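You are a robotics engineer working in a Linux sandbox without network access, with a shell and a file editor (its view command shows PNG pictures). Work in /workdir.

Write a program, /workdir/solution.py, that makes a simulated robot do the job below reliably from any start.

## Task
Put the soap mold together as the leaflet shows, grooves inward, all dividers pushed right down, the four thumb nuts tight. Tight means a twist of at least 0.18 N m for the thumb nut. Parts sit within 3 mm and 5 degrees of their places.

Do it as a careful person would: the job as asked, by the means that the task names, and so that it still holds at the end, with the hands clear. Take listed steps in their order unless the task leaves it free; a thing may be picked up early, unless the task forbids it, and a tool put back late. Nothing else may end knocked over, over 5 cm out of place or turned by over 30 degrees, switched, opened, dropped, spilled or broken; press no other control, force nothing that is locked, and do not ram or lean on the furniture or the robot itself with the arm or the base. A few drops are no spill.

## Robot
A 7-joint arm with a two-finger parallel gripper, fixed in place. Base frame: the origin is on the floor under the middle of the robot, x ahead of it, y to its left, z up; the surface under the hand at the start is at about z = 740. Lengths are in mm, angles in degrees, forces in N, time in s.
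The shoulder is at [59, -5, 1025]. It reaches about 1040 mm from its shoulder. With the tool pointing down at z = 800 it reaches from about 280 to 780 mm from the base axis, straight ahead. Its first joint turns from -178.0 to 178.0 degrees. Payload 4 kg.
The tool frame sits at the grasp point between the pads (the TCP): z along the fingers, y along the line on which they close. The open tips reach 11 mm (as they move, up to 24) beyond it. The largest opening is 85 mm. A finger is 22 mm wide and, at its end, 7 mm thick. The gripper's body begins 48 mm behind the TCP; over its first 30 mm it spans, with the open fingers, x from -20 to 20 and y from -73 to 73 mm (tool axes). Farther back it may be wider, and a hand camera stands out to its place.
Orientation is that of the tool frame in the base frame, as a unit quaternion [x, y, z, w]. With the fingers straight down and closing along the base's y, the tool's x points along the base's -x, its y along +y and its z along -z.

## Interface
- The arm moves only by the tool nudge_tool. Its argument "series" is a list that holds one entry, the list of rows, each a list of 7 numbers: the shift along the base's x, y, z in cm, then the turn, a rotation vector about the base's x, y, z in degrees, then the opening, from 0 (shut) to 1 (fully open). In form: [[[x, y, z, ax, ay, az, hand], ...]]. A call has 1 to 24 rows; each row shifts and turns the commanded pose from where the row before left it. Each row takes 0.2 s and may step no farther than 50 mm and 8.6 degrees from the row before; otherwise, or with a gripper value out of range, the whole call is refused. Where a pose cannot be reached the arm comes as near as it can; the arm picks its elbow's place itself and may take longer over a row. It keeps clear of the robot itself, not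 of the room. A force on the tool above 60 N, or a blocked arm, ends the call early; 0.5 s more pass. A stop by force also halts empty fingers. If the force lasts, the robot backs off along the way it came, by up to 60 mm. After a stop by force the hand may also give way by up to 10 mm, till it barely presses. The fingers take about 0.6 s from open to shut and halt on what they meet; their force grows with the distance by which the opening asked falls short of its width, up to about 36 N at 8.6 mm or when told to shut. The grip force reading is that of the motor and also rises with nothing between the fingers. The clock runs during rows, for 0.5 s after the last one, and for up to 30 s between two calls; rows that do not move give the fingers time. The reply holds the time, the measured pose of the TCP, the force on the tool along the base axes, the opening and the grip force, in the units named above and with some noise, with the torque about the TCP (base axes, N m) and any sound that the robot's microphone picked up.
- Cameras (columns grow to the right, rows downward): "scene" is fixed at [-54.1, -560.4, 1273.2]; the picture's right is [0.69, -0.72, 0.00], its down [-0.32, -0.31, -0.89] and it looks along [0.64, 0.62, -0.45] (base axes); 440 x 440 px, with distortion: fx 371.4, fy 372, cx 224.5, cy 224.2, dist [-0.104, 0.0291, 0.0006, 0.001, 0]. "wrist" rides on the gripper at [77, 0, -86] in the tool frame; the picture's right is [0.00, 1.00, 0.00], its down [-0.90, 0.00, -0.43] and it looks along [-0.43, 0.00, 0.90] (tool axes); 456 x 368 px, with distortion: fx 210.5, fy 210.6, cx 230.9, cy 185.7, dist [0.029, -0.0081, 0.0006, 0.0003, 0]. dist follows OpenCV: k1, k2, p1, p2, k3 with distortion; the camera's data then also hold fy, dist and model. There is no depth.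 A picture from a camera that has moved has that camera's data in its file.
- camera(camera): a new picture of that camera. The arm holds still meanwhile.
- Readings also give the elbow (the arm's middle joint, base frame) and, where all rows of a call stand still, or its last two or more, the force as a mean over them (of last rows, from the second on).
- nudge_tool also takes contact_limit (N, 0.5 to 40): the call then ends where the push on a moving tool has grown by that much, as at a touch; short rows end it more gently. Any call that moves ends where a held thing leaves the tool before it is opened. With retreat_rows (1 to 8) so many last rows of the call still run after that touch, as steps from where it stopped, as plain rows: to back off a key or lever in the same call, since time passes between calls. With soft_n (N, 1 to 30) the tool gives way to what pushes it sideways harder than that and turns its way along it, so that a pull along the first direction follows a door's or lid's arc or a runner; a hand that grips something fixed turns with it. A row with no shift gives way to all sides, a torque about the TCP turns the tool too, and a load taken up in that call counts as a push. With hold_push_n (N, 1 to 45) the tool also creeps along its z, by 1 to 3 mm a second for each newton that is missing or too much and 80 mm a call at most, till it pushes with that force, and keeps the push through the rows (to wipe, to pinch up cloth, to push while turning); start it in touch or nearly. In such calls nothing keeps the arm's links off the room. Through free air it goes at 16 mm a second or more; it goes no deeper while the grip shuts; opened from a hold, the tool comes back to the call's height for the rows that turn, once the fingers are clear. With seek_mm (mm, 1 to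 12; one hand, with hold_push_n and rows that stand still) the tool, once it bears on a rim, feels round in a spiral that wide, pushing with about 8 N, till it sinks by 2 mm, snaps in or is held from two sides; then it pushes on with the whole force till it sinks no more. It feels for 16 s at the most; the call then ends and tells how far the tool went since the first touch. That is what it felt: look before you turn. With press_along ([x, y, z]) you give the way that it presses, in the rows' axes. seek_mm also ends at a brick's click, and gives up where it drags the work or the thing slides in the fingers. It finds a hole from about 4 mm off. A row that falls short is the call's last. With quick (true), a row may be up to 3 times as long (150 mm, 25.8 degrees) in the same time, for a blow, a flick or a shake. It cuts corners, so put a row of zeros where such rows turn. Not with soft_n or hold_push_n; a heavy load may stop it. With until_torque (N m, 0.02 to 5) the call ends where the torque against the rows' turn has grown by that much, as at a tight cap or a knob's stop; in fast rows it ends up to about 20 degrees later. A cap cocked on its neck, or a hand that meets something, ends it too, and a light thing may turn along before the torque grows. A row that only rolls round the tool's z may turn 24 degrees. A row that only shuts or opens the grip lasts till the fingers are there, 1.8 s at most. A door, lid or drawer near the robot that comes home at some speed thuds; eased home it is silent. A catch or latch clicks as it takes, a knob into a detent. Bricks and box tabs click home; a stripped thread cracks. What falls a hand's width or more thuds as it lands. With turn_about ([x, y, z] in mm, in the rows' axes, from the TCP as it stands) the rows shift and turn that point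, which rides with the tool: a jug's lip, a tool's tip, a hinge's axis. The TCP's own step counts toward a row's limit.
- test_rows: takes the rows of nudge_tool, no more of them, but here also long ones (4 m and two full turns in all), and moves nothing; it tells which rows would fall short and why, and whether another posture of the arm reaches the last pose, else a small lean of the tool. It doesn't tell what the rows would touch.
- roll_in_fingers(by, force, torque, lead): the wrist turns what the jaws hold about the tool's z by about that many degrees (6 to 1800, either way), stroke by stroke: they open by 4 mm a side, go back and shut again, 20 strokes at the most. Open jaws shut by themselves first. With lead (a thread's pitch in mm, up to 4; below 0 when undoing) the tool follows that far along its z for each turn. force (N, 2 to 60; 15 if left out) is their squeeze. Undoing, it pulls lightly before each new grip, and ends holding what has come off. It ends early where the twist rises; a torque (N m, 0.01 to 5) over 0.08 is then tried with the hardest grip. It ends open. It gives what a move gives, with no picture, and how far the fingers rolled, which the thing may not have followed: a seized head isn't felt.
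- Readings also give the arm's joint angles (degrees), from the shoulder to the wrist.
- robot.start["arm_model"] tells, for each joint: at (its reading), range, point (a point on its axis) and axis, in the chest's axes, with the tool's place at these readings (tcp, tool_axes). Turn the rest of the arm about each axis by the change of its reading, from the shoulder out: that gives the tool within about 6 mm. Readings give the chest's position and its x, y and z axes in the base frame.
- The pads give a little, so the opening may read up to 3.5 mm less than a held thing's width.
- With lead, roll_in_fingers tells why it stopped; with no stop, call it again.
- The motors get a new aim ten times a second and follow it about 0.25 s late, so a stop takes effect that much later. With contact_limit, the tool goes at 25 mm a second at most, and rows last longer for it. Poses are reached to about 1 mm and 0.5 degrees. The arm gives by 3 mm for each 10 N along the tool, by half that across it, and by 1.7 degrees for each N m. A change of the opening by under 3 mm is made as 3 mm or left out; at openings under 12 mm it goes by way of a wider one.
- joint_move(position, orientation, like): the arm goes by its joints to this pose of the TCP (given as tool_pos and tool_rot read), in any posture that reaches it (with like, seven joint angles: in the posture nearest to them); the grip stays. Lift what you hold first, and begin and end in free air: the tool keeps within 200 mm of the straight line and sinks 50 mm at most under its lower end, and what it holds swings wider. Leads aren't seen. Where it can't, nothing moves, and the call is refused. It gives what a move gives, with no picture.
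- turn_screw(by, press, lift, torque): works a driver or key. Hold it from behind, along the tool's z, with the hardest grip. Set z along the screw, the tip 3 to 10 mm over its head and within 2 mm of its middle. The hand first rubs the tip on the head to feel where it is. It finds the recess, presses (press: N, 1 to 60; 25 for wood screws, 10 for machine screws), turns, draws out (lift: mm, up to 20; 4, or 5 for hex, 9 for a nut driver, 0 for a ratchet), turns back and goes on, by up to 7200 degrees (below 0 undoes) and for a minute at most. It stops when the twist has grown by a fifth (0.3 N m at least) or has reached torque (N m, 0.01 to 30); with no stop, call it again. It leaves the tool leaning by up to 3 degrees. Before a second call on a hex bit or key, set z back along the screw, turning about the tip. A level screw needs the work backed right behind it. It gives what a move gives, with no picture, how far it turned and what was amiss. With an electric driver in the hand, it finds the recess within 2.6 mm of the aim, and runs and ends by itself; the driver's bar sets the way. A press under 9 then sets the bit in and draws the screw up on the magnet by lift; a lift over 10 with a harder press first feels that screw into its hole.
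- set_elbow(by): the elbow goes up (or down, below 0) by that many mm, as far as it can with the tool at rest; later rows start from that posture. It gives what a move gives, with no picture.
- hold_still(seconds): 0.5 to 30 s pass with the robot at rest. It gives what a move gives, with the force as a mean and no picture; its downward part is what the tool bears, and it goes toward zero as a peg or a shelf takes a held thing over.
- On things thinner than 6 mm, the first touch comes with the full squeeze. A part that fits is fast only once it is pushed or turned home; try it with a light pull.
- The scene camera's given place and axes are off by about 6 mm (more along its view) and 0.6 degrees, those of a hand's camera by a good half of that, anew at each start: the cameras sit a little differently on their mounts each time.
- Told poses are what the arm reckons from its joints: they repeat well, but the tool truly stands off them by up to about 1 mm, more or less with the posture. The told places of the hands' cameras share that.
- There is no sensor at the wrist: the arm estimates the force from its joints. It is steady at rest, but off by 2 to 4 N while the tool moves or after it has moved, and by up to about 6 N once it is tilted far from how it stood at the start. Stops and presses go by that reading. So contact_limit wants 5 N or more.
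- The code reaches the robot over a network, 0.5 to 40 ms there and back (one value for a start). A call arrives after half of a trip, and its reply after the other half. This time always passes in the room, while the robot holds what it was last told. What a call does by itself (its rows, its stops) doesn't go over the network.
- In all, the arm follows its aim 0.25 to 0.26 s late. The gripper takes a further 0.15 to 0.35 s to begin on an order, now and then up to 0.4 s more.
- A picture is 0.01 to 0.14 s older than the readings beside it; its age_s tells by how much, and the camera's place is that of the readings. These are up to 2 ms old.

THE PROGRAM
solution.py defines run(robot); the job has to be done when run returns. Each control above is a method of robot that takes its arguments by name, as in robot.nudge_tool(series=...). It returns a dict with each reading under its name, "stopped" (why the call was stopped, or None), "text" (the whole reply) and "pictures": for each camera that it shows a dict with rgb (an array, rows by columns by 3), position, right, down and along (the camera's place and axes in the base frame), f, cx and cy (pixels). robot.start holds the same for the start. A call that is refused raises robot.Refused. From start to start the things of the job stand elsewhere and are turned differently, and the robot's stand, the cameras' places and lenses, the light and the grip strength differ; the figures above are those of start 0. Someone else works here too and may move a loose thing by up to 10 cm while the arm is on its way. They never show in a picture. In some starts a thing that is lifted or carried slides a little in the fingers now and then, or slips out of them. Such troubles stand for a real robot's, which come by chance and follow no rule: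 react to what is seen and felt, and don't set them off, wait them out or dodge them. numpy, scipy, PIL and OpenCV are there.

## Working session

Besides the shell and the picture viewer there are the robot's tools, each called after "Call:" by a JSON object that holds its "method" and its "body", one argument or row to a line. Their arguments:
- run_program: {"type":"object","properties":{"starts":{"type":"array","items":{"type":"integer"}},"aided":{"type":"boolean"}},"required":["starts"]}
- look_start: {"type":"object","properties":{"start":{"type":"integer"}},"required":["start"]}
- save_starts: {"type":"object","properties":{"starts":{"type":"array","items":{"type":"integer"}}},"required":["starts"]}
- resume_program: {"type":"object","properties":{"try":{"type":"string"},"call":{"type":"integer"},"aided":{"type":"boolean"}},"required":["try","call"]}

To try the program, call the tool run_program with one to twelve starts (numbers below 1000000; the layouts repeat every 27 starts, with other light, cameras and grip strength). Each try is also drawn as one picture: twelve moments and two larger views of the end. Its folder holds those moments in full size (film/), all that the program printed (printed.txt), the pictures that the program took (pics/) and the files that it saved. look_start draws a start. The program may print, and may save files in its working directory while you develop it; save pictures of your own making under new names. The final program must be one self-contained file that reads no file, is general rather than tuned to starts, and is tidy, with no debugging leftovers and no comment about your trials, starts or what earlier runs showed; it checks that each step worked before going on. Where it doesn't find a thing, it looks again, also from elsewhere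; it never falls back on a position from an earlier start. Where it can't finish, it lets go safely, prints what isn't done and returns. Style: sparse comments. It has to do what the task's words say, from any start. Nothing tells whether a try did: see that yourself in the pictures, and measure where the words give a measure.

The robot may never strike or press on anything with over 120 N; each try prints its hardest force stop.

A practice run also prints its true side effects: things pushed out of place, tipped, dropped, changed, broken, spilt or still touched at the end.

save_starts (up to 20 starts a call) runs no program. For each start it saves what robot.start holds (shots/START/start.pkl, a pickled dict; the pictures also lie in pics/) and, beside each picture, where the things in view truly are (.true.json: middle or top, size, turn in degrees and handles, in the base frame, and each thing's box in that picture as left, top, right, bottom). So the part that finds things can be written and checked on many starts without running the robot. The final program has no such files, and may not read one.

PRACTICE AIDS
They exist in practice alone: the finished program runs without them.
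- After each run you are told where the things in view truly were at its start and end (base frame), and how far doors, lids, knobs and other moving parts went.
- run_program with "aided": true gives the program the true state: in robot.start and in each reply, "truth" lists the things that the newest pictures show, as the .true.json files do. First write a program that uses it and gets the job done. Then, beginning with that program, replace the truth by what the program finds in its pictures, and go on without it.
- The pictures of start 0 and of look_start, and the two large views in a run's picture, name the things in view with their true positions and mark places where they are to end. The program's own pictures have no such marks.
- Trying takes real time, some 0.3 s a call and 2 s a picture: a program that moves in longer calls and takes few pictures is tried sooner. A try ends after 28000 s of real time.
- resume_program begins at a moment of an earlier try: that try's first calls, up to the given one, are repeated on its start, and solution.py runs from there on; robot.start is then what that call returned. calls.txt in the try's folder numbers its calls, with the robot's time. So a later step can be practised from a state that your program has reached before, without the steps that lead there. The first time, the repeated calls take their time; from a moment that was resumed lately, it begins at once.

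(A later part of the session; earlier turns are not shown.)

View /workdir/v/a.png

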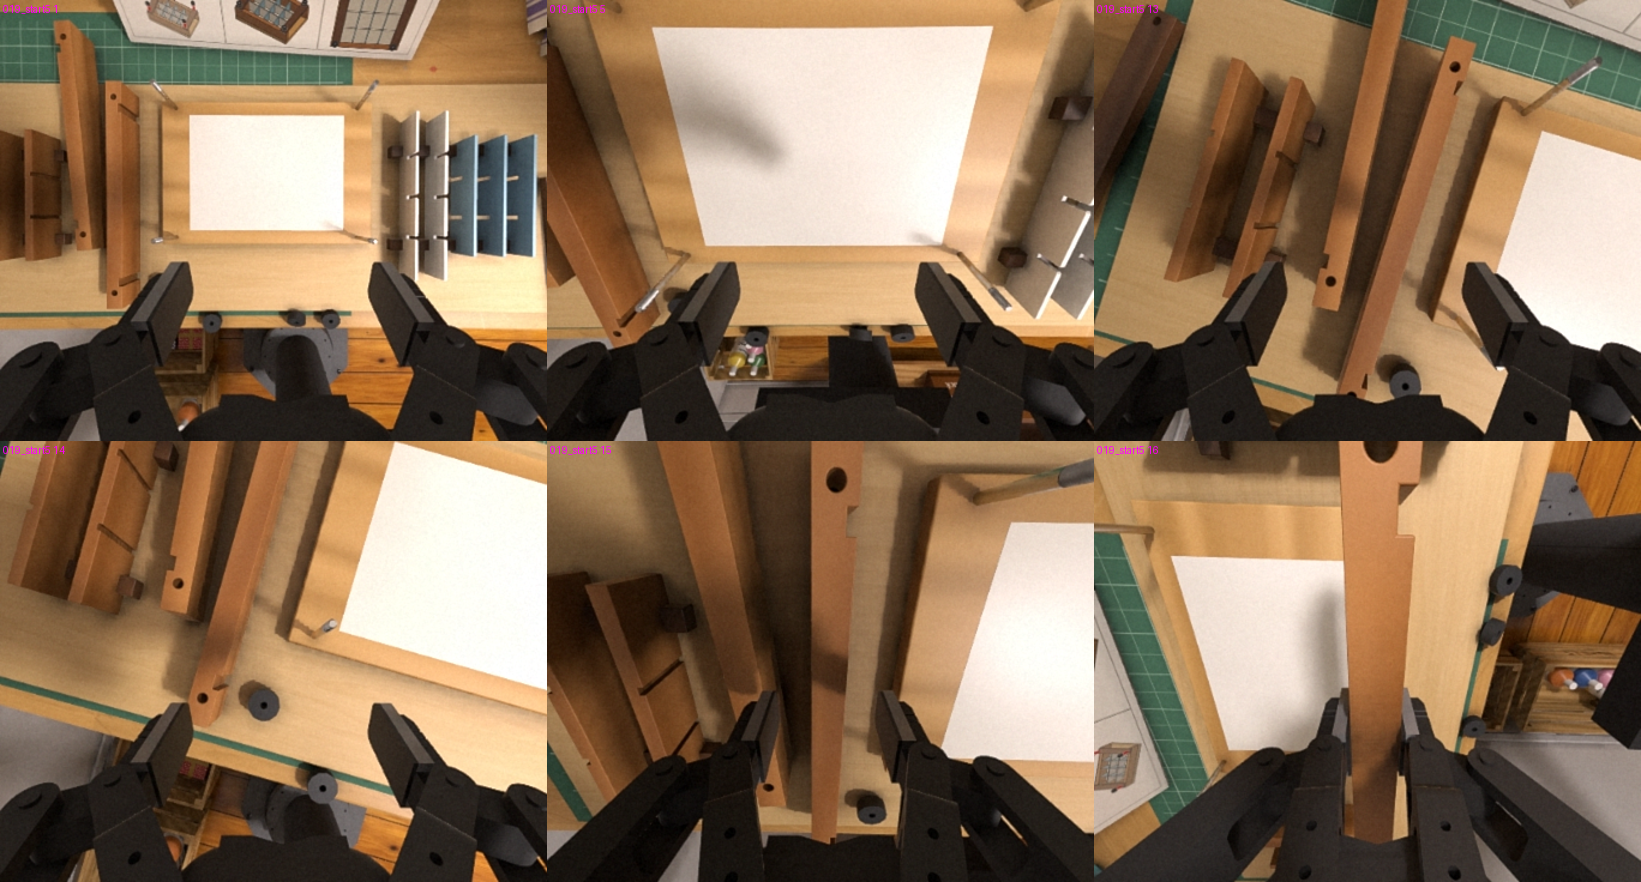

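```bash
cd /workdir && ls && wc -l src/*.py dev/*.py && cat src/00_head.py src/10_shapes.py
```

```text
__pycache__
dev
pics
runs
shots
solution.py
src
src_013
src_014
src_017
start0
v
    68 src/00_head.py
   145 src/10_shapes.py
   185 src/20_vision.py
   191 src/30_search.py
   142 src/40_arm.py
    72 src/45_grasp.py
   845 src/50_job.py
    10 dev/a4.py
    12 dev/crop.py
    65 dev/dbg.py
    13 dev/draw.py
    13 dev/e1.py
    49 dev/e10.py
    18 dev/e2.py
    27 dev/e3.py
    22 dev/e4.py
    97 dev/e5.py
    14 dev/e6.py
    58 dev/e7.py
    23 dev/e8.py
    23 dev/e9.py
    10 dev/env.py
    19 dev/kin.py
    32 dev/lib0.py
    38 dev/lib1.py
    61 dev/m0.py
    11 dev/m1.py
    23 dev/m2.py
    60 dev/m3.py
    12 dev/mont.py
    17 dev/pk.py
    18 dev/plot.py
    11 dev/st.py
     6 dev/sub.py
    18 dev/t1.py
    22 dev/t10.py
    12 dev/t11.py
    21 dev/t12.py
    20 dev/t13.py
    11 dev/t14.py
    23 dev/t15.py
    17 dev/t16.py
    17 dev/t17.py
    11 dev/t18.py
    24 dev/t19.py
    50 dev/t2.py
    13 dev/t20.py
    15 dev/t21.py
    26 dev/t22.py
    15 dev/t23.py
    19 dev/t3.py
    27 dev/t4.py
    20 dev/t5.py
    25 dev/t6.py
    12 dev/t7.py
    22 dev/t8.py
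    24 dev/t9.py
     9 dev/vw.py
  2883 total
"""Assembles the soap mold: sides, ends, long dividers, cross dividers, battens, thumb nuts.

Parts are found with the wrist camera by fitting their edge models. Lengths are in mm, angles in
degrees, poses are 4 x 4 matrices in the base frame.
"""
from itertools import product

import cv2
import numpy as np
from scipy.ndimage import gaussian_filter1d
from scipy.spatial.transform import Rotation

X, Y, Z = np.eye(3)


def turn(vector):
    return Rotation.from_rotvec(np.asarray(vector, float), degrees=True).as_matrix()


def rotvec(R):
    return Rotation.from_matrix(R[:3, :3]).as_rotvec(degrees=True)


def pose(p=(0, 0, 0), R=np.eye(3)):
    T = np.eye(4)
    T[:3, :3], T[:3, 3] = R, p
    return T


def flat(x, y, z, yaw=0.0):
    return pose((x, y, z), turn(Z * yaw))


def inv(T):
    return pose(-T[:3, :3].T @ T[:3, 3], T[:3, :3].T)


def apply(T, points):
    return np.asarray(points, float) @ T[:3, :3].T + T[:3, 3]


def shifted(T, by):
    return pose(T[:3, 3] + by, T[:3, :3])


def heading(v):
    return float(np.degrees(np.arctan2(v[1], v[0])))


def yaw_of(T):
    return heading(T[:3, 0])


def tilt_of(T):
    return float(np.degrees(np.arccos(np.clip(T[2, 2], -1, 1))))


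def wrap(angle):
    return (angle + 180) % 360 - 180


def norm(v):
    return float(np.linalg.norm(v))


def unit(v):
    return v / np.maximum(np.linalg.norm(v, axis=-1, keepdims=True), 1e-9)


# ---------------------------------------------------------------- shapes
# A part's origin is the middle of its underside; x runs along it and its grooves face +y.

TABLE_Z, BOARD_Z = 740.0, 749.0
BASE_H, WALL_H, BATTEN_H, NUT_H = 18.0, 45.0, 10.0, 15.0
STUD_X, STUD_Y, STUD_TOP = 129.5, 92.0, 88.0
STUD_STEPS = np.array([STUD_TOP, 69.0])
END_X, LONG_Y, CROSS_X = 115.3, 28.0, 56.0
NUT_R, COLLAR_R, COLLAR_H = 13.7, 7.8, 4.2
LINER = (220.4, 164.4)
STUDS = [(sx * STUD_X, sy * STUD_Y) for sx in (-1, 1) for sy in (-1, 1)]


class Shape:
    """Points on a part's edges with their directions, and boxes that stand for its bulk."""

    def __init__(self, name, length, width, height):
        self.name, self.length, self.width, self.height = name, length, width, height
        self.points, self.tangents = np.zeros((0, 3)), np.zeros((0, 3))
        self.tags, self.boxes, self.barrels = np.zeros(0, 'U6'), np.zeros((0, 2, 3)), []

    def add(self, points, tangents, tag):
        self.points = np.vstack([self.points, points])
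        self.tangents = np.vstack([self.tangents, tangents])
        self.tags = np.append(self.tags, [tag] * len(points))

    def line(self, a, b, tag):
        a, b = np.array(a, float), np.array(b, float)
        size = norm(b - a)
        count = max(2, int(size / 2 if size < 12 else 3 + size / 5))
        margin = min(1.5, 0.35 * size) / size
        self.add(a + np.linspace(margin, 1 - margin, count)[:, None] * (b - a),
                 np.tile((b - a) / size, (count, 1)), tag)

    def loop(self, corners, z, tag):
        for a, b in zip(corners, corners[1:] + corners[:1]):
            self.line((*a, z), (*b, z), tag)

    def circle(self, x, y, z, radius, count, tag):
        a = np.arange(count) * 2 * np.pi / count
        self.add(np.c_[x + radius * np.cos(a), y + radius * np.sin(a), 0 * a + z],
                 np.c_[-np.sin(a), np.cos(a), 0 * a], tag)

    def prism(self, corners, height):
        self.loop(corners, height, 'top')
        self.loop(corners, 0.0, 'foot')
        for c in corners:
            self.line((*c, 0), (*c, height), 'post')

    def box(self, x0, x1, y0, y1, z0, z1):
        self.boxes = np.r_[self.boxes, [[[x0, y0, z0], [x1, y1, z1]]]]


def rectangle(length, width):
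    x, y = length / 2, width / 2
    return [(-x, -y), (x, -y), (x, y), (-x, y)]


def spans(length, gaps, gap):
    cuts = [-length / 2] + [g + s * gap / 2 for g in gaps for s in (-1, 1)] + [length / 2]
    return list(zip(cuts[::2], cuts[1::2]))


def grooved_board(name, length, width, at, groove, depth, hole=0.0, hole_at=STUD_X):
    s, y = Shape(name, length, width, WALL_H), width / 2
    corners = rectangle(length, width)[:3]
    for g in (at, -at):
        corners += [(g + groove / 2, y), (g + groove / 2, y - depth),
                    (g - groove / 2, y - depth), (g - groove / 2, y)]
    s.prism(corners + [(-length / 2, y)], WALL_H)
    s.box(-length / 2, length / 2, -y, y - depth, 0, WALL_H)
    for a, b in spans(length, (-at, at), groove):
        s.box(a, b, -y, y, 0, WALL_H)
    for x in (-hole_at, hole_at) if hole else ():
        s.circle(x, 0, WALL_H, hole / 2, 16, 'hole')
    return s


def divider(name, length, slots, upward, slot=4.6, width=4.0):
    s, y, half = Shape(name, length, width, WALL_H), width / 2, WALL_H / 2
    cut, whole = (WALL_H, 0.0) if upward else (0.0, WALL_H)
    s.loop(rectangle(length, width), whole, 'foot' if upward else 'top')
    s.box(-length / 2, length / 2, -y, y, min(whole, half), max(whole, half))
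    for a, b in spans(length, slots, slot):
        corners = [(a, -y), (b, -y), (b, y), (a, y)]
        s.loop(corners, cut, 'top' if upward else 'foot')
        s.box(a, b, -y, y, 0, WALL_H)
        for c in corners:
            s.line((*c, cut), (*c, whole if abs(c[0]) == length / 2 else half), 'post')
    return s


def batten_shape(hole=8.0, hole_at=STUD_Y, length=204.0, width=34.0):
    s = Shape('batten', length, width, BATTEN_H)
    s.prism(rectangle(length, width), BATTEN_H)
    s.box(-length / 2, length / 2, -width / 2, width / 2, 0, BATTEN_H)
    for x in (-hole_at, hole_at):
        s.circle(x, 0, BATTEN_H, hole / 2, 16, 'hole')
    return s


def base_shape(liner=LINER, liner_z=BASE_H + 0.2, stud_x=STUD_X, stud_y=STUD_Y, top=STUD_TOP):
    s = Shape('base', 300.0, 204.0, BASE_H)
    s.prism(rectangle(300.0, 204.0), BASE_H)
    s.box(-150, 150, -102, 102, 0, BASE_H)
    s.loop(rectangle(*liner), liner_z, 'liner')
    s.barrels = [(sx * stud_x, sy * stud_y, 3.0, top - 24, top - 3) for sx in (-1, 1) for sy in (-1, 1)]
    return s


def nut_shape(hole=3.0):
    s = Shape('nut', 2 * NUT_R, 2 * NUT_R, NUT_H)
    for z, radius in ((0, hole), (0, COLLAR_R), (COLLAR_H, COLLAR_R), (COLLAR_H, NUT_R), (NUT_H, NUT_R), (NUT_H, hole)):
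        s.circle(0, 0, z, radius, 6 + int(2 * radius), 'rim')
    s.barrels = [(0, 0, NUT_R, COLLAR_H + 1.5, NUT_H - 1.5)]
    for a in np.radians([15, 30, 45, 60, 75]):
        for radius, z0, z1 in ((COLLAR_R, 0, COLLAR_H + 0.2), (NUT_R, COLLAR_H, NUT_H)):
            s.box(-radius * np.cos(a), radius * np.cos(a), -radius * np.sin(a), radius * np.sin(a), z0, z1)
    return s


def blocks(name, boxes):
    s = Shape(name, 0, 0, 0)
    for x0, x1, y0, y1, z0, z1 in boxes:
        s.box(x0, x1, y0, y1, z0, z1)
        s.loop([(x0, y0), (x1, y0), (x1, y1), (x0, y1)], z1, 'top')
    return s


# in the frame of the board's top, whose y points away from the robot
BOARD = blocks('board', [(-440, 440, -170, 170, TABLE_Z - BOARD_Z, 0)])
RACKS = blocks('racks', [(x0, x1, s * y - 8, s * y + 8, 0, 13) for x0, x1, y in ((180, 372, 68), (-375, -290, 60))
                         for s in (-1, 1)])
RACK_SLOTS = {'end': (-355, -310), 'long divider': (200, 238), 'cross divider': (276, 314, 352)}
TABLE_AREA = (-560, -222, 600, 195)
POSTS = blocks('studs', [(x - 3, x + 3, y - 3, y + 3, 0, STUD_TOP) for x, y in STUDS])
BASE = base_shape()
SIDE = grooved_board('side', 300.0, 20.0, END_X, 11.2, 5.0, hole=8.0)
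END = grooved_board('end', 173.0, 10.0, LONG_Y, 5.0, 3.5)
LONG = divider('long divider', 226.0, (-CROSS_X, 0, CROSS_X), True)
CROSS = divider('cross divider', 162.0, (-LONG_Y, LONG_Y), False)
BATTEN = batten_shape()
NUT = nut_shape()
```

```bash
cd /workdir && cat src/20_vision.py
```

```text
# ---------------------------------------------------------------- edge fitting

VIEW_ERROR = np.array([0.3, 0.3, 0.3, 0.05, 0.05, 0.05])
FIXED = np.zeros(6)


def tip_length(opening):
    """How far the fingertips reach beyond the TCP at this opening."""
    return float(np.interp(opening, [0, 20, 40, 60, 85], [24.3, 23.6, 21.8, 18.4, 11.0]))


def gripper_shape(opening):
    s, y, tip = Shape('gripper', 0, 0, 0), opening / 2, tip_length(opening)
    for side in (-1, 1):
        s.box(-13.5, 13.5, *sorted((side * (y - 1.5), side * (y + 11))), -50, tip + 2)
        s.box(-13.5, 13.5, *sorted((side * (y - 1.5), side * (y + 19))), -50, tip - 12)
        s.box(-22, 22, *sorted((side * (y - 6), side * 85)), -100, tip - 36)
    s.box(-22, 22, -55, 55, -120, -46)
    return s


class Part:
    def __init__(self, shape, T):
        self.shape, self.T = shape, T
        self.support, self.seen, self.spread = 0.0, 0, np.full(6, np.inf)
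        self.merit, self.slack = 0.0, FIXED


class View:
    """A wrist picture, taken with the hand at `hand` and the camera at `mount` on the hand."""

    def __init__(self, picture, hand, opening, mount):
        self.hand, self.mount, self.carried = hand, mount, []
        self.focal = np.array([picture['f'], picture.get('fy', picture['f'])])
        self.centre = np.array([picture['cx'], picture['cy']])
        self.dist = np.array(picture.get('dist', np.zeros(5)), float)
        self.rgb = np.asarray(picture['rgb'], np.float32)
        self.gripper = gripper_shape(opening)
        self.soft = cv2.GaussianBlur(self.rgb, (3, 3), 0.6)

    @property
    def eye(self):
        return self.hand @ self.mount

    def project(self, points):
        """Pixels of these points, and which of them lie in the picture."""
        c = apply(inv(self.eye), points)
        depth = np.maximum(c[..., 2], 1.0)
        x, y = np.clip(c[..., 0] / depth, -1.5, 1.5), np.clip(c[..., 1] / depth, -1.5, 1.5)
        k1, k2, p1, p2, k3 = self.dist
        r = x * x + y * y
        g = 1 + r * (k1 + r * (k2 + r * k3))
        uv = np.stack([x * g + 2 * p1 * x * y + p2 * (r + 2 * x * x),
                       y * g + p1 * (r + 2 * y * y) + 2 * p2 * x * y], -1) * self.focal + self.centre
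        size = np.array(self.rgb.shape[1::-1])
        return uv, (c[..., 2] > 25) & (uv > 4).all(-1) & (uv < size - 5).all(-1)

    def hidden(self, points, parts):
        eye, out = self.eye[:3, 3], np.zeros(len(points), bool)
        for shape, T in [(p.shape, p.T) for p in parts + self.carried] + [(self.gripper, self.hand)] if len(points) else ():
            start, ends = (eye - T[:3, 3]) @ T[:3, :3], (points - T[:3, 3]) @ T[:3, :3]
            low, high = shape.boxes[:, 0] + 0.1, shape.boxes[:, 1] - 0.1
            if ((np.maximum(start, ends.max(0)) < low.min(0)) | (np.minimum(start, ends.min(0)) > high.max(0))).any():
                continue
            ray = (ends - start + 1e-9).T[:, None]
            a, b = (low - start).T[..., None] / ray, (high - start).T[..., None] / ray
            enter, leave = np.minimum(a, b).max(0), np.maximum(a, b).min(0)
            out |= ((enter < leave) & (enter < 1) & (leave > 0)).any(0)
        return out

    def colours(self, points, parts):
        """The colours at those of the points that are in sight."""
        uv, seen = self.project(points)
        u, v = np.round(uv[seen & ~self.hidden(points, parts)]).astype(int).T
        return self.soft[v, u]

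    def outline(self, part, scene):
        """The part's visible edge points: own coordinates, directions, pixels and pixel normals."""
        s, eye = part.shape, apply(inv(part.T), self.eye[:3, 3])
        points, tangents = [s.points], [s.tangents]
        for x, y, radius, z0, z1 in s.barrels:
            across = np.cross(unit(np.array([x - eye[0], y - eye[1], 0])), Z) * radius
            axis = np.linspace((x, y, z0), (x, y, z1), 6)
            points += [axis - across, axis + across]
            tangents += [np.tile(Z, (12, 1))]
        points, tangents = np.vstack(points), np.vstack(tangents)
        world = apply(part.T, points)
        uv, keep = self.project(world)
        keep[keep] = ~self.hidden(world[keep], [part] + [p for p in scene if p is not part])
        points, tangents, uv = points[keep], tangents[keep], uv[keep]
        along = self.project(apply(part.T, points + 0.2 * tangents))[0] - uv
        keep = np.linalg.norm(along, axis=1) > 0.03
        return points[keep], tangents[keep], uv[keep], unit(along[keep])[:, ::-1] * [1, -1]

    def edges(self, uv, normal, reach):
        """Offset and relative strength of the colour edge nearest to each pixel along its normal."""
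        steps = np.arange(-reach - 2, reach + 2.01, 0.5)
        along = normal[:, ::-1] * [-1, 1]
        profile = 0
        for side in (-1, 0, 1):
            at = (uv + side * along)[:, None] + normal[:, None] * steps[:, None]
            profile = profile + cv2.remap(self.rgb, at.astype(np.float32), None, cv2.INTER_CUBIC,
                                          borderMode=cv2.BORDER_REPLICATE) / 3
        slope = 2 * np.linalg.norm(gaussian_filter1d(profile, 1.3, axis=1, order=1, mode='nearest'), axis=2)
        peak = (slope >= np.roll(slope, 1, 1)) & (slope > np.roll(slope, -1, 1)) & (np.abs(steps) <= reach)
        merit = np.minimum(slope, 30) * peak * np.exp(-(steps / reach) ** 2)
        i, k = np.clip(merit.argmax(1), 1, len(steps) - 2), np.arange(len(uv))
        a, b, c = slope[k, i - 1], slope[k, i], slope[k, i + 1]
        offset = steps[i] + 0.25 * np.clip((a - c) / np.minimum(a - 2 * b + c, -1e-6), -1, 1)
        return offset, b * peak[k, i] / (3 + 0.02 * profile[k, i].mean(1))


def crowded(uv, normal):
    """Edge points that lie too near to a parallel edge to be told from it."""
    d = uv[:, None] - uv[None]
    across = np.abs((d * normal[:, None]).sum(2))
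    return ((across > 0.5) & (across < 2.8) & ((d ** 2).sum(2) < 36) & (np.abs(normal @ normal.T) > 0.98)).any(1)


def twist(x):
    return pose(x[:3], turn(x[3:]))


def untwist(T):
    return np.r_[T[:3, 3], rotvec(T)]


def lever(gradient, points):
    return np.c_[gradient, np.radians(np.cross(points, gradient))]


def fit(views, parts, slack, scene=(), reaches=(6, 4, 2.5, 2, 1.5, 1.5), view_error=VIEW_ERROR, mount_error=FIXED):
    """Moves the parts (and the views, a little) until the model edges lie on the pictures' edges.

    slack holds the deviations to expect of a part along and about its own axes. With mount_error
    the camera's mount, which all views share, is corrected as well.
    """
    scene = list(parts) + [p for p in scene if p not in parts]
    n, m = len(parts), len(views)
    sigma = np.r_[np.broadcast_to(slack, (n, 6)).ravel(), np.tile(view_error, m), mount_error] + 1e-4
    first, told, mount = [p.T for p in parts], [v.hand for v in views], views[0].mount
    told_mount = mount.copy()
    for reach in reaches:
        found = []
        for j, view in enumerate(views):
            for i, part in enumerate(parts):
                points, tangents, uv, normal = view.outline(part, scene)
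                if len(points):
                    offset, strength = view.edges(uv, normal, reach)
                    found.append((i, j, points, np.abs(tangents).argmax(1), normal, uv + normal * offset[:, None],
                                  np.where(crowded(uv, normal), 0.1, 1), strength))
        for _ in range(3):
            state = np.concatenate([untwist(inv(a) @ p.T) for a, p in zip(first, parts)]
                                   + [untwist(inv(a) @ v.hand) for a, v in zip(told, views)]
                                   + [untwist(inv(told_mount) @ mount)])
            H, g = np.diag(sigma ** -2), state / sigma ** 2
            seen, good = np.zeros((n, 3)), np.zeros((n, 3))
            for i, j, points, axis, normal, edge, weight, strength in found:
                view, T = views[j], parts[i].T
                world = apply(T, points)
                miss = ((view.project(world)[0] - edge) * normal).sum(1)
                c = apply(inv(view.eye), world)
                slope = np.c_[normal, -(normal * c[:, :2]).sum(1) / c[:, 2]] * view.focal[0] / c[:, 2:]
                out = slope @ view.eye[:3, :3].T
                J = np.c_[lever(out @ T[:3, :3], points),
                          -lever(out @ view.hand[:3, :3], apply(inv(view.hand), world)), -lever(slope, c)]
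                w = weight * np.clip(strength - 0.6, 0, 1.5) / (1 + (miss / max(0.3, reach / 4)) ** 2) ** 2 / 0.24
                at = np.r_[6 * i:6 * i + 6, 6 * (n + j):6 * (n + j) + 6, 6 * (n + m):6 * (n + m) + 6]
                H[np.ix_(at, at)] += J.T @ (J * w[:, None])
                g[at] += J.T @ (w * miss)
                seen[i] += np.bincount(axis, weight, 3)
                good[i] += np.bincount(axis, weight * (np.abs(miss) < 0.75) * (strength > 0.8), 3)
            step = -np.linalg.solve(H, g).reshape(-1, 6)
            mount[:] = mount @ twist(step[-1])
            for part, x in zip(parts, step):
                part.T = part.T @ twist(x)
            for view, x in zip(views, step[n:]):
                view.hand = view.hand @ twist(x)
    spread = np.sqrt(np.diag(np.linalg.inv(H))).reshape(-1, 6)
    for i, part in enumerate(parts):
        share = np.sqrt(seen[i]) + 1e-6
        part.seen, part.spread = int(seen[i].sum()), spread[i]
        part.support = float((good[i] / share).sum() / share.sum())
```

```bash
cd /workdir && cat src/30_search.py src/40_arm.py
```

```text
# ---------------------------------------------------------------- searching

CELL = 2.0
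WORK_AREA = (280.0, -600.0, 960.0, 800.0)
# log(green / red), log(blue / green), least and greatest brightness
COLOURS = {BASE: (-0.02, -0.04, 150, 999), SIDE: (-0.38, -0.47, 45, 170), END: (-0.38, -0.47, 45, 170),
           LONG: (-0.01, -0.03, 110, 999), CROSS: (0.16, 0.07, 70, 999), BATTEN: (-0.28, -0.23, 25, 190),
           NUT: (0.0, 0.0, 0, 100)}


def likeness(rgb, shape):
    warm, yellow, darkest, lightest = COLOURS[shape]
    r, g, b = cv2.split(cv2.log(rgb + 4))
    light = rgb.mean(2)
    return (np.exp(-((g - r - warm) / 0.16) ** 2 - ((b - g - yellow) / 0.18) ** 2)
            * np.clip(np.minimum(light - darkest, lightest - light) / 20 + 1, 0, 1))


class Plan:
    """The views laid into one level plane: where they agree on edges and on a part's colour."""

    def __init__(self, views, shape, z, area):
        self.corner = np.array(area[:2])
        x, y = np.meshgrid(*[np.arange(a, b, 4 * CELL) + 2 * CELL for a, b in zip(area, area[2:])], indexing='ij')
        grid, size = np.stack([x, y, 0 * x + z], -1), (4 * x.shape[1], 4 * x.shape[0])
        total, count = np.zeros((3, *size[::-1]), np.float32), 1e-3
        for view in views:
            uv, seen = view.project(grid)
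            seen[seen] = ~view.hidden(grid[seen], [])
            if not seen.any():
                continue
            seen = cv2.resize(seen.astype(np.float32), size) > 0.9
            rgb = cv2.remap(view.soft, cv2.resize(uv.astype(np.float32), size), None, cv2.INTER_LINEAR)
            gx, gy = (cv2.Sobel(cv2.log(rgb + 12), -1, *d, scale=1 / 8) for d in ((0, 1), (1, 0)))
            xx, yy, xy = (cv2.GaussianBlur(cv2.transform(m, np.ones((1, 3))), (3, 3), 0)
                          for m in (gx * gx, gy * gy, gx * gy))
            total += np.array([(yy - xx) / (xx + yy + 0.004), -2 * xy / (xx + yy + 0.004), likeness(rgb, shape)]) * seen
            count = count + seen.astype(np.float32)
        self.margin = int((shape.length / 2 + 30) / CELL)
        self.cos, self.sin, self.colour = np.pad(total / count, [(0, 0)] + [(self.margin,) * 2] * 2, 'edge')
        self.size = total.shape[1:]

    def mean(self, layer, offsets):
        """For each cell, the mean of the layer at these offsets from it."""
        out = np.zeros(self.size, np.float32)
        for i, j in np.round(np.asarray(offsets) / CELL).astype(int) + self.margin:
            out += layer[i:i + self.size[0], j:j + self.size[1]]
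        return out / len(offsets)

    def peaks(self, score, count, least, apart):
        for _ in range(count):
            cell = np.unravel_index(score.argmax(), score.shape)
            if score[cell] < least:
                return
            yield cell, self.corner + (np.array(cell) + 0.5) * CELL
            cv2.circle(score, (int(cell[1]), int(cell[0])), int(apart / CELL), 0, -1)

    def rectangles(self, length, width, count):
        """Middles and headings of the best matches to a rectangle."""
        along, across = np.linspace(-0.5, 0.5, 10) * (length - 8), np.array([-0.3, 0.3]) * width
        flanks = [(u, s * width / 2) for u in along for s in (-1, 1)]
        tips = [(s * length / 2, v) for v in across for s in (-1, 1)]
        beyond = [(s * (length / 2 + 10), v) for v in across for s in (-1, 1)]
        face = [(u, across[i % 2] * (width > 8)) for i, u in enumerate(along)]
        best, yaws = np.zeros(self.size, np.float32), np.zeros(self.size, np.float32)
        for yaw in np.linspace(0, 180, int(length / 3), endpoint=False):
            R, a = turn(Z * yaw)[:2, :2].T, np.radians(2 * yaw)
            edge = self.cos * np.float32(np.cos(a)) + self.sin * np.float32(np.sin(a))
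            score = (np.maximum(self.mean(edge, flanks @ R) - 0.15 * self.mean(edge, tips @ R), 0)
                     * (self.mean(self.colour, face @ R) - 0.15 * self.mean(self.colour, beyond @ R)))
            yaws[score > best] = yaw
            best = np.maximum(best, score)
        return [(*xy, yaws[cell]) for cell, xy in self.peaks(best, count, 0.12, 24)]

    def discs(self, radius, count):
        ring = np.c_[np.cos(np.arange(12) * np.pi / 6), np.sin(np.arange(12) * np.pi / 6)]
        inside = self.mean(self.colour, np.r_[ring[::2] * 0.4 * radius, ring * 0.7 * radius])
        score = inside - 1.2 * self.mean(self.colour, ring * (radius + 12))
        return [(*xy, 0.0) for _, xy in self.peaks(score, count, 0.2, 1.7 * radius)]


HALF_TURN = flat(0, 0, 0, 180)
# rough height of the top of a loose part, and how loosely it may lie (mm and degrees)
RESTING = {SIDE: (792.0, (6, 6, 5, 2, 2, 3)), END: (793.0, (6, 6, 4, 1.5, 1.5, 3)),
           LONG: (794.0, (6, 3, 2, 1, 1, 3)), CROSS: (794.0, (6, 3, 2, 1, 1, 3)),
           BATTEN: (755.0, (8, 8, 6, 12, 4, 4)), NUT: (760.0, (5, 5, 6, 20, 20, 0))}


def around(point, reach):
    return (point[0] - reach, point[1] - reach, point[0] + reach, point[1] + reach)


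def middle(part):
    return apply(part.T, (0, 0, part.shape.height / 2))


def gap(points, part):
    """Distances of these points from the part's bulk."""
    local, boxes = apply(inv(part.T), points)[..., None, :], part.shape.boxes
    return np.linalg.norm(np.maximum(np.maximum(boxes[:, 0] - local, local - boxes[:, 1]), 0), axis=-1).min(-1)


def overlap(a, b):
    spine = np.linspace((-0.45, 0, 0.5), (0.45, 0, 0.5), 15) * (a.shape.length, 0, a.shape.height)
    return (gap(apply(a.T, spine), b) < 0.25 * a.shape.width + 1).sum() > 1


def nut_rests(nut, views, floor):
    """For each way in which a nut may lie about here, the pose that best fills the nut-coloured patches.

    Gives that pose, its slack and a merit.
    """
    centre, half, play = middle(nut), 24, 12
    cells = np.moveaxis(np.mgrid[-half - play:half + play + 1, -half - play:half + play + 1, 0:1][..., 0], 0, -1) + centre
    patches = []
    for view in views:
        uv, seen = view.project(cells)
        seen[seen] = ~view.hidden(cells[seen], [])
        if seen[half + play, half + play]:
            rgb = cv2.remap(view.soft, uv.astype(np.float32), None, cv2.INTER_LINEAR)
            patch = np.maximum(likeness(rgb, NUT), np.clip((45 - rgb.mean(2)) / 15, 0, 0.5)) - 0.5
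            patches.append((view.eye[:3, 3], (patch * seen).astype(np.float32)))
    ring = np.c_[np.cos(np.arange(16) * np.pi / 8), np.sin(np.arange(16) * np.pi / 8), np.zeros(16)]
    # blur takes about a millimetre off a patch
    drums = [np.r_[ring * (r - 1) + Z * (z + 1), ring * (r - 1) + Z * (NUT_H - 1)] for r, z in ((COLLAR_R, 0), (NUT_R, COLLAR_H))]

    def match(height, way, tilt):
        T, score = pose((*centre[:2], height), turn(Z * way) @ turn(Y * tilt)) @ flat(0, 0, -NUT_H / 2), np.zeros((1, 1))
        for eye, patch in patches:
            mask = np.zeros((2 * half + 1,) * 2, np.uint8)
            for rays in (apply(T, drum) - eye for drum in drums):
                shadow = (eye + rays * (centre[2] - eye[2]) / rays[:, 2:] - centre)[:, 1::-1] + half
                cv2.fillConvexPoly(mask, cv2.convexHull(np.int32(16 * shadow)), 1, shift=4)
            score = score + cv2.matchTemplate(patch, mask.astype(np.float32), cv2.TM_CCORR) / (len(patches) * np.pi * NUT_R ** 2)
        return score.max(), shifted(T, (*np.subtract(np.unravel_index(score.argmax(), score.shape), play), 0))

    levels = {floor(centre[:2] + 10 * r[:2]) for r in ring[::4]}
    ways = [([(z + NUT_H / 2, 0, tilt) for z in levels], (2, 2, 0.2, 0.3, 0.3, 0), 0.11) for tilt in (0, 180)]
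    ways += [([(z + NUT_R - 0.3, quarter + way, 90) for z in levels for way in range(-45, 45, 15)], (0.3, 2, 2, 8, 1, 0), 0.11)
             for quarter in range(0, 360, 90)]
    ways += [([(min(levels) + 9 + tilt / 15, way, abs(over - tilt)) for tilt in (20, 42) for way in range(0, 360, 45)],
              (3, 3, 3, 15, 15, 0), 0) for over in (0, 180)]
    rests = [(*max((match(*w) for w in poses), key=lambda m: m[0]), slack, bonus) for poses, slack, bonus in ways]
    best = max(r[0] for r in rests)
    return [(T, slack, bonus + 3 * (score - best)) for score, T, slack, bonus in rests]


def refine(part, views, scene, floor):
    """Fits a loose part, trying the ways round that a rough search can't tell apart."""
    shape, tries = part.shape, []
    starts = [(part.T @ R, RESTING[shape][1], 0) for R in [pose(), HALF_TURN][:1 + (shape in (SIDE, END))]]
    for T, slack, merit in nut_rests(part, views, floor) if shape is NUT else starts:
        tries.append(Part(shape, T))
        fit(views, tries[-1:], slack, scene, (4, 2.5, 1.5, 1.5), FIXED)
        tries[-1].slack, tries[-1].merit = slack, tries[-1].support + merit
        log('      try', describe(tries[-1]), '%.2f' % merit) if VERBOSE else 0  #DBG
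    return max(tries, key=lambda p: p.merit)


def find(shape, views, area, scene, floor, count):
    """The likeliest loose parts of this shape in the area, the best first. Nothing in scene is found."""
    z = RESTING[shape][0]
    plan = Plan(views, shape, z, area)
    known = sum(p.shape is shape for p in scene)
    guesses = (plan.discs(NUT_R, count + known + 4) if shape is NUT
               else plan.rectangles(shape.length, shape.width, count + known + 3))
    found = []
    guesses = [Part(shape, flat(x, y, z - shape.height, yaw)) for x, y, yaw in guesses]
    for rank, part in enumerate(g for g in guesses if not any(overlap(g, p) for p in scene)):
        part = refine(part, views, scene + [p for p in found if not overlap(part, p)], floor)
        part.merit = part.support - rank * (0.1 if shape is NUT else 0.02)
        log('    cand', describe(part))  #DBG
        if part.support > 0.4 and part.seen > 25 and not any(overlap(part, p) for p in scene):
            rivals = [p for p in found if overlap(part, p)]
            if all(part.merit > p.merit for p in rivals):
                found = [p for p in found if p not in rivals] + [part]
    return sorted(found, key=lambda p: -p.merit)[:count]


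def merged(parts):
    """One rigid part, in the frame of the first, for parts that stand square to it."""
    whole = Shape('mold', 300.0, 204.0, STUD_TOP)
    for part in parts:
        T, s = inv(parts[0].T) @ part.T, part.shape
        whole.add(apply(T, s.points), s.tangents @ T[:3, :3].T, '')
        whole.barrels += [(*apply(T, (x, y, 0))[:2], r, z0 + T[2, 3], z1 + T[2, 3]) for x, y, r, z0, z1 in s.barrels]
        boxes = np.sort(apply(T, s.boxes), axis=1)
        whole.boxes = np.r_[whole.boxes, boxes + [[0.3], [-0.3]]]
    return Part(whole, parts[0].T)

# ---------------------------------------------------------------- arm

DOWN = np.diag([1.0, -1.0, -1.0])
SHOULDER = np.array([60.0, 0.0, 1025.0])
UPPER_ARM, FOREARM, WRIST_TO_TCP = 420.8, 314.3, 309.5
FULL_OPENING = 85.0
ROW_UNITS = np.array([10, 10, 10, 1, 1, 1])
OUT_OF_REACH = 'the arm fell short'


class Trouble(Exception):
    """A step did not work."""


class Dropped(Trouble):
    """A part has left the fingers."""


def aim(p, side=0.0, lean=0.0):
    """A hand pose pointing down with its camera toward heading `side`, leaning toward the camera."""
    return pose(p, turn(Z * side) @ turn(-Y * lean) @ DOWN)


def wrist_of(T):
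    return T[:3, 3] - WRIST_TO_TCP * T[:3, 2] - SHOULDER


def lean_and_roll(T):
    """The hand's lean as a rotation vector, and its roll measured from the arm's own heading."""
    axis = np.cross(-Z, T[:3, 2])
    lean = unit(axis) * np.degrees(np.arctan2(norm(axis), -T[2, 2]))
    return lean, wrap(heading(turn(-lean) @ T[:3, 0]) - heading(wrist_of(T)))


def reachable(T, stretch=726.0):
    w = wrist_of(T)
    return 255 < norm(w) < stretch and norm(w[:2]) > 150 and abs(lean_and_roll(T)[1]) < 160


def elbow_up(T):
    """Joint angles near those that reach T with the elbow on top."""
    w = wrist_of(T)
    d = min(norm(w), UPPER_ARM + FOREARM - 1)
    bend = 180 - np.degrees(np.arccos((UPPER_ARM ** 2 + FOREARM ** 2 - d * d) / (2 * UPPER_ARM * FOREARM)))
    raise_ = np.degrees(np.arccos((UPPER_ARM ** 2 + d * d - FOREARM ** 2) / (2 * UPPER_ARM * d)))
    upper = 90 - np.degrees(np.arcsin(w[2] / norm(w))) - raise_
    lean, roll = lean_and_roll(T)
    return [float(a) for a in (heading(w), upper, 0, bend, 0, 180 - upper - bend - norm(lean), roll)]


def difference(A, B):
    return np.r_[B[:3, 3] - A[:3, 3], rotvec(B[:3, :3] @ A[:3, :3].T)]


def between(A, B, step, angle=8.0):
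    """Poses from A to B, easing in and out; the wrist never rolls through its stop."""
    (lean_a, roll_a), (lean_b, roll_b) = lean_and_roll(A), lean_and_roll(B)
    side_a, side_b = roll_a + heading(wrist_of(A)), roll_b + heading(wrist_of(B))
    size = max(norm(B[:3, 3] - A[:3, 3]) / step, (norm(lean_b - lean_a) + abs(side_b - side_a)) / angle)
    count = max(1, int(np.ceil(size)))
    paces = np.r_[0.5, np.ones(count - 1), 0.5] if count > 1 else np.ones(1)
    return [pose(A[:3, 3] + s * (B[:3, 3] - A[:3, 3]),
                 turn(lean_a + s * (lean_b - lean_a)) @ turn(Z * (side_a + s * (side_b - side_a))) @ DOWN)
            for s in np.cumsum(paces) / paces.sum()]


class Arm:
    def __init__(self, robot):
        self.robot, self.reading = robot, robot.start
        self.asked = FULL_OPENING
        self.aimed = self.T
        picture = robot.start['pictures']['wrist']
        u, _, vt = np.linalg.svd(np.array([picture[k] for k in ('right', 'down', 'along')], float).T)
        self.mount = inv(self.T) @ pose(picture['position'], u @ vt)

    @property
    def T(self):
        return pose(self.reading['tool_pos'], Rotation.from_quat(self.reading['tool_rot']).as_matrix())

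    @property
    def opening(self):
        return self.reading['grip_width']

    @property
    def force(self):
        return np.array(self.reading['contact_force'])

    def look(self):
        return View(self.robot.camera(camera='wrist')['pictures']['wrist'], self.T, self.opening, self.mount)

    def follow(self, path, **options):
        """Runs through these poses, one a row; tells why the arm was stopped, if it was."""
        for i in range(0, len(path), 24):
            rows = []
            for T in path[i:i + 24]:
                row = np.round(difference(self.aimed, T) / ROW_UNITS, 2)
                self.aimed = pose(self.aimed[:3, 3] + 10 * row[:3], turn(row[3:]) @ self.aimed[:3, :3])
                rows.append([float(v) for v in (*row, self.asked / FULL_OPENING)])
            self.reading = self.robot.nudge_tool(series=[rows], **options)
            stop = self.reading['stopped'] or ('out of reach' in self.reading['text'] and OUT_OF_REACH)
            if stop:
                self.aimed = self.T
                if 'left the tool' in stop:
                    raise Dropped('a part slipped out of the fingers')
                return stop
        return None

    def move(self, *goals, step=45.0, **options):
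        path = [self.aimed]
        for goal in goals:
            path += between(path[-1], goal, step)
        return self.follow(path[1:], **options)

    def slide(self, by, step=45.0, **options):
        return self.move(shifted(self.aimed, by), step=step, **options)

    def grip(self, opening):
        self.asked = float(np.clip(opening, 0, FULL_OPENING))
        self.follow([self.aimed])

    def spin(self, by):
        """Turns the hand on the spot, to the left as seen from above."""
        start = self.aimed
        return self.follow([start @ flat(0, 0, 0, -a) for a in np.linspace(0, by, int(abs(by) / 8) + 2)[1:]])

    def roll(self, by, torque):
        """Screws what is between the fingers and unwinds the wrist; gives the angle rolled and why it stopped."""
        self.reading = self.robot.roll_in_fingers(by=by, force=15, torque=torque, lead=float(np.sign(by)))
        self.aimed, self.asked = self.T, self.opening
        rolled, stop, wrist = (self.reading[key] for key in ('fingers rolled', 'stopped', 'joint angles'))
        log('  roll', by, rolled, stop, self.T[:3, 3], lean_and_roll(self.T)[1], wrist)  #DBG
        self.spin(np.clip(wrist[6], -100, 100) - wrist[6])
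        return rolled, stop

    def unfold(self, T):
        """Goes to T by the joints, into the posture with the elbow on top."""
        self.reading = self.robot.joint_move(
            position=[float(v) for v in T[:3, 3]], like=elbow_up(T),
            orientation=[float(v) for v in Rotation.from_matrix(T[:3, :3]).as_quat()])
        self.aimed = self.T if self.reading['stopped'] else T
```

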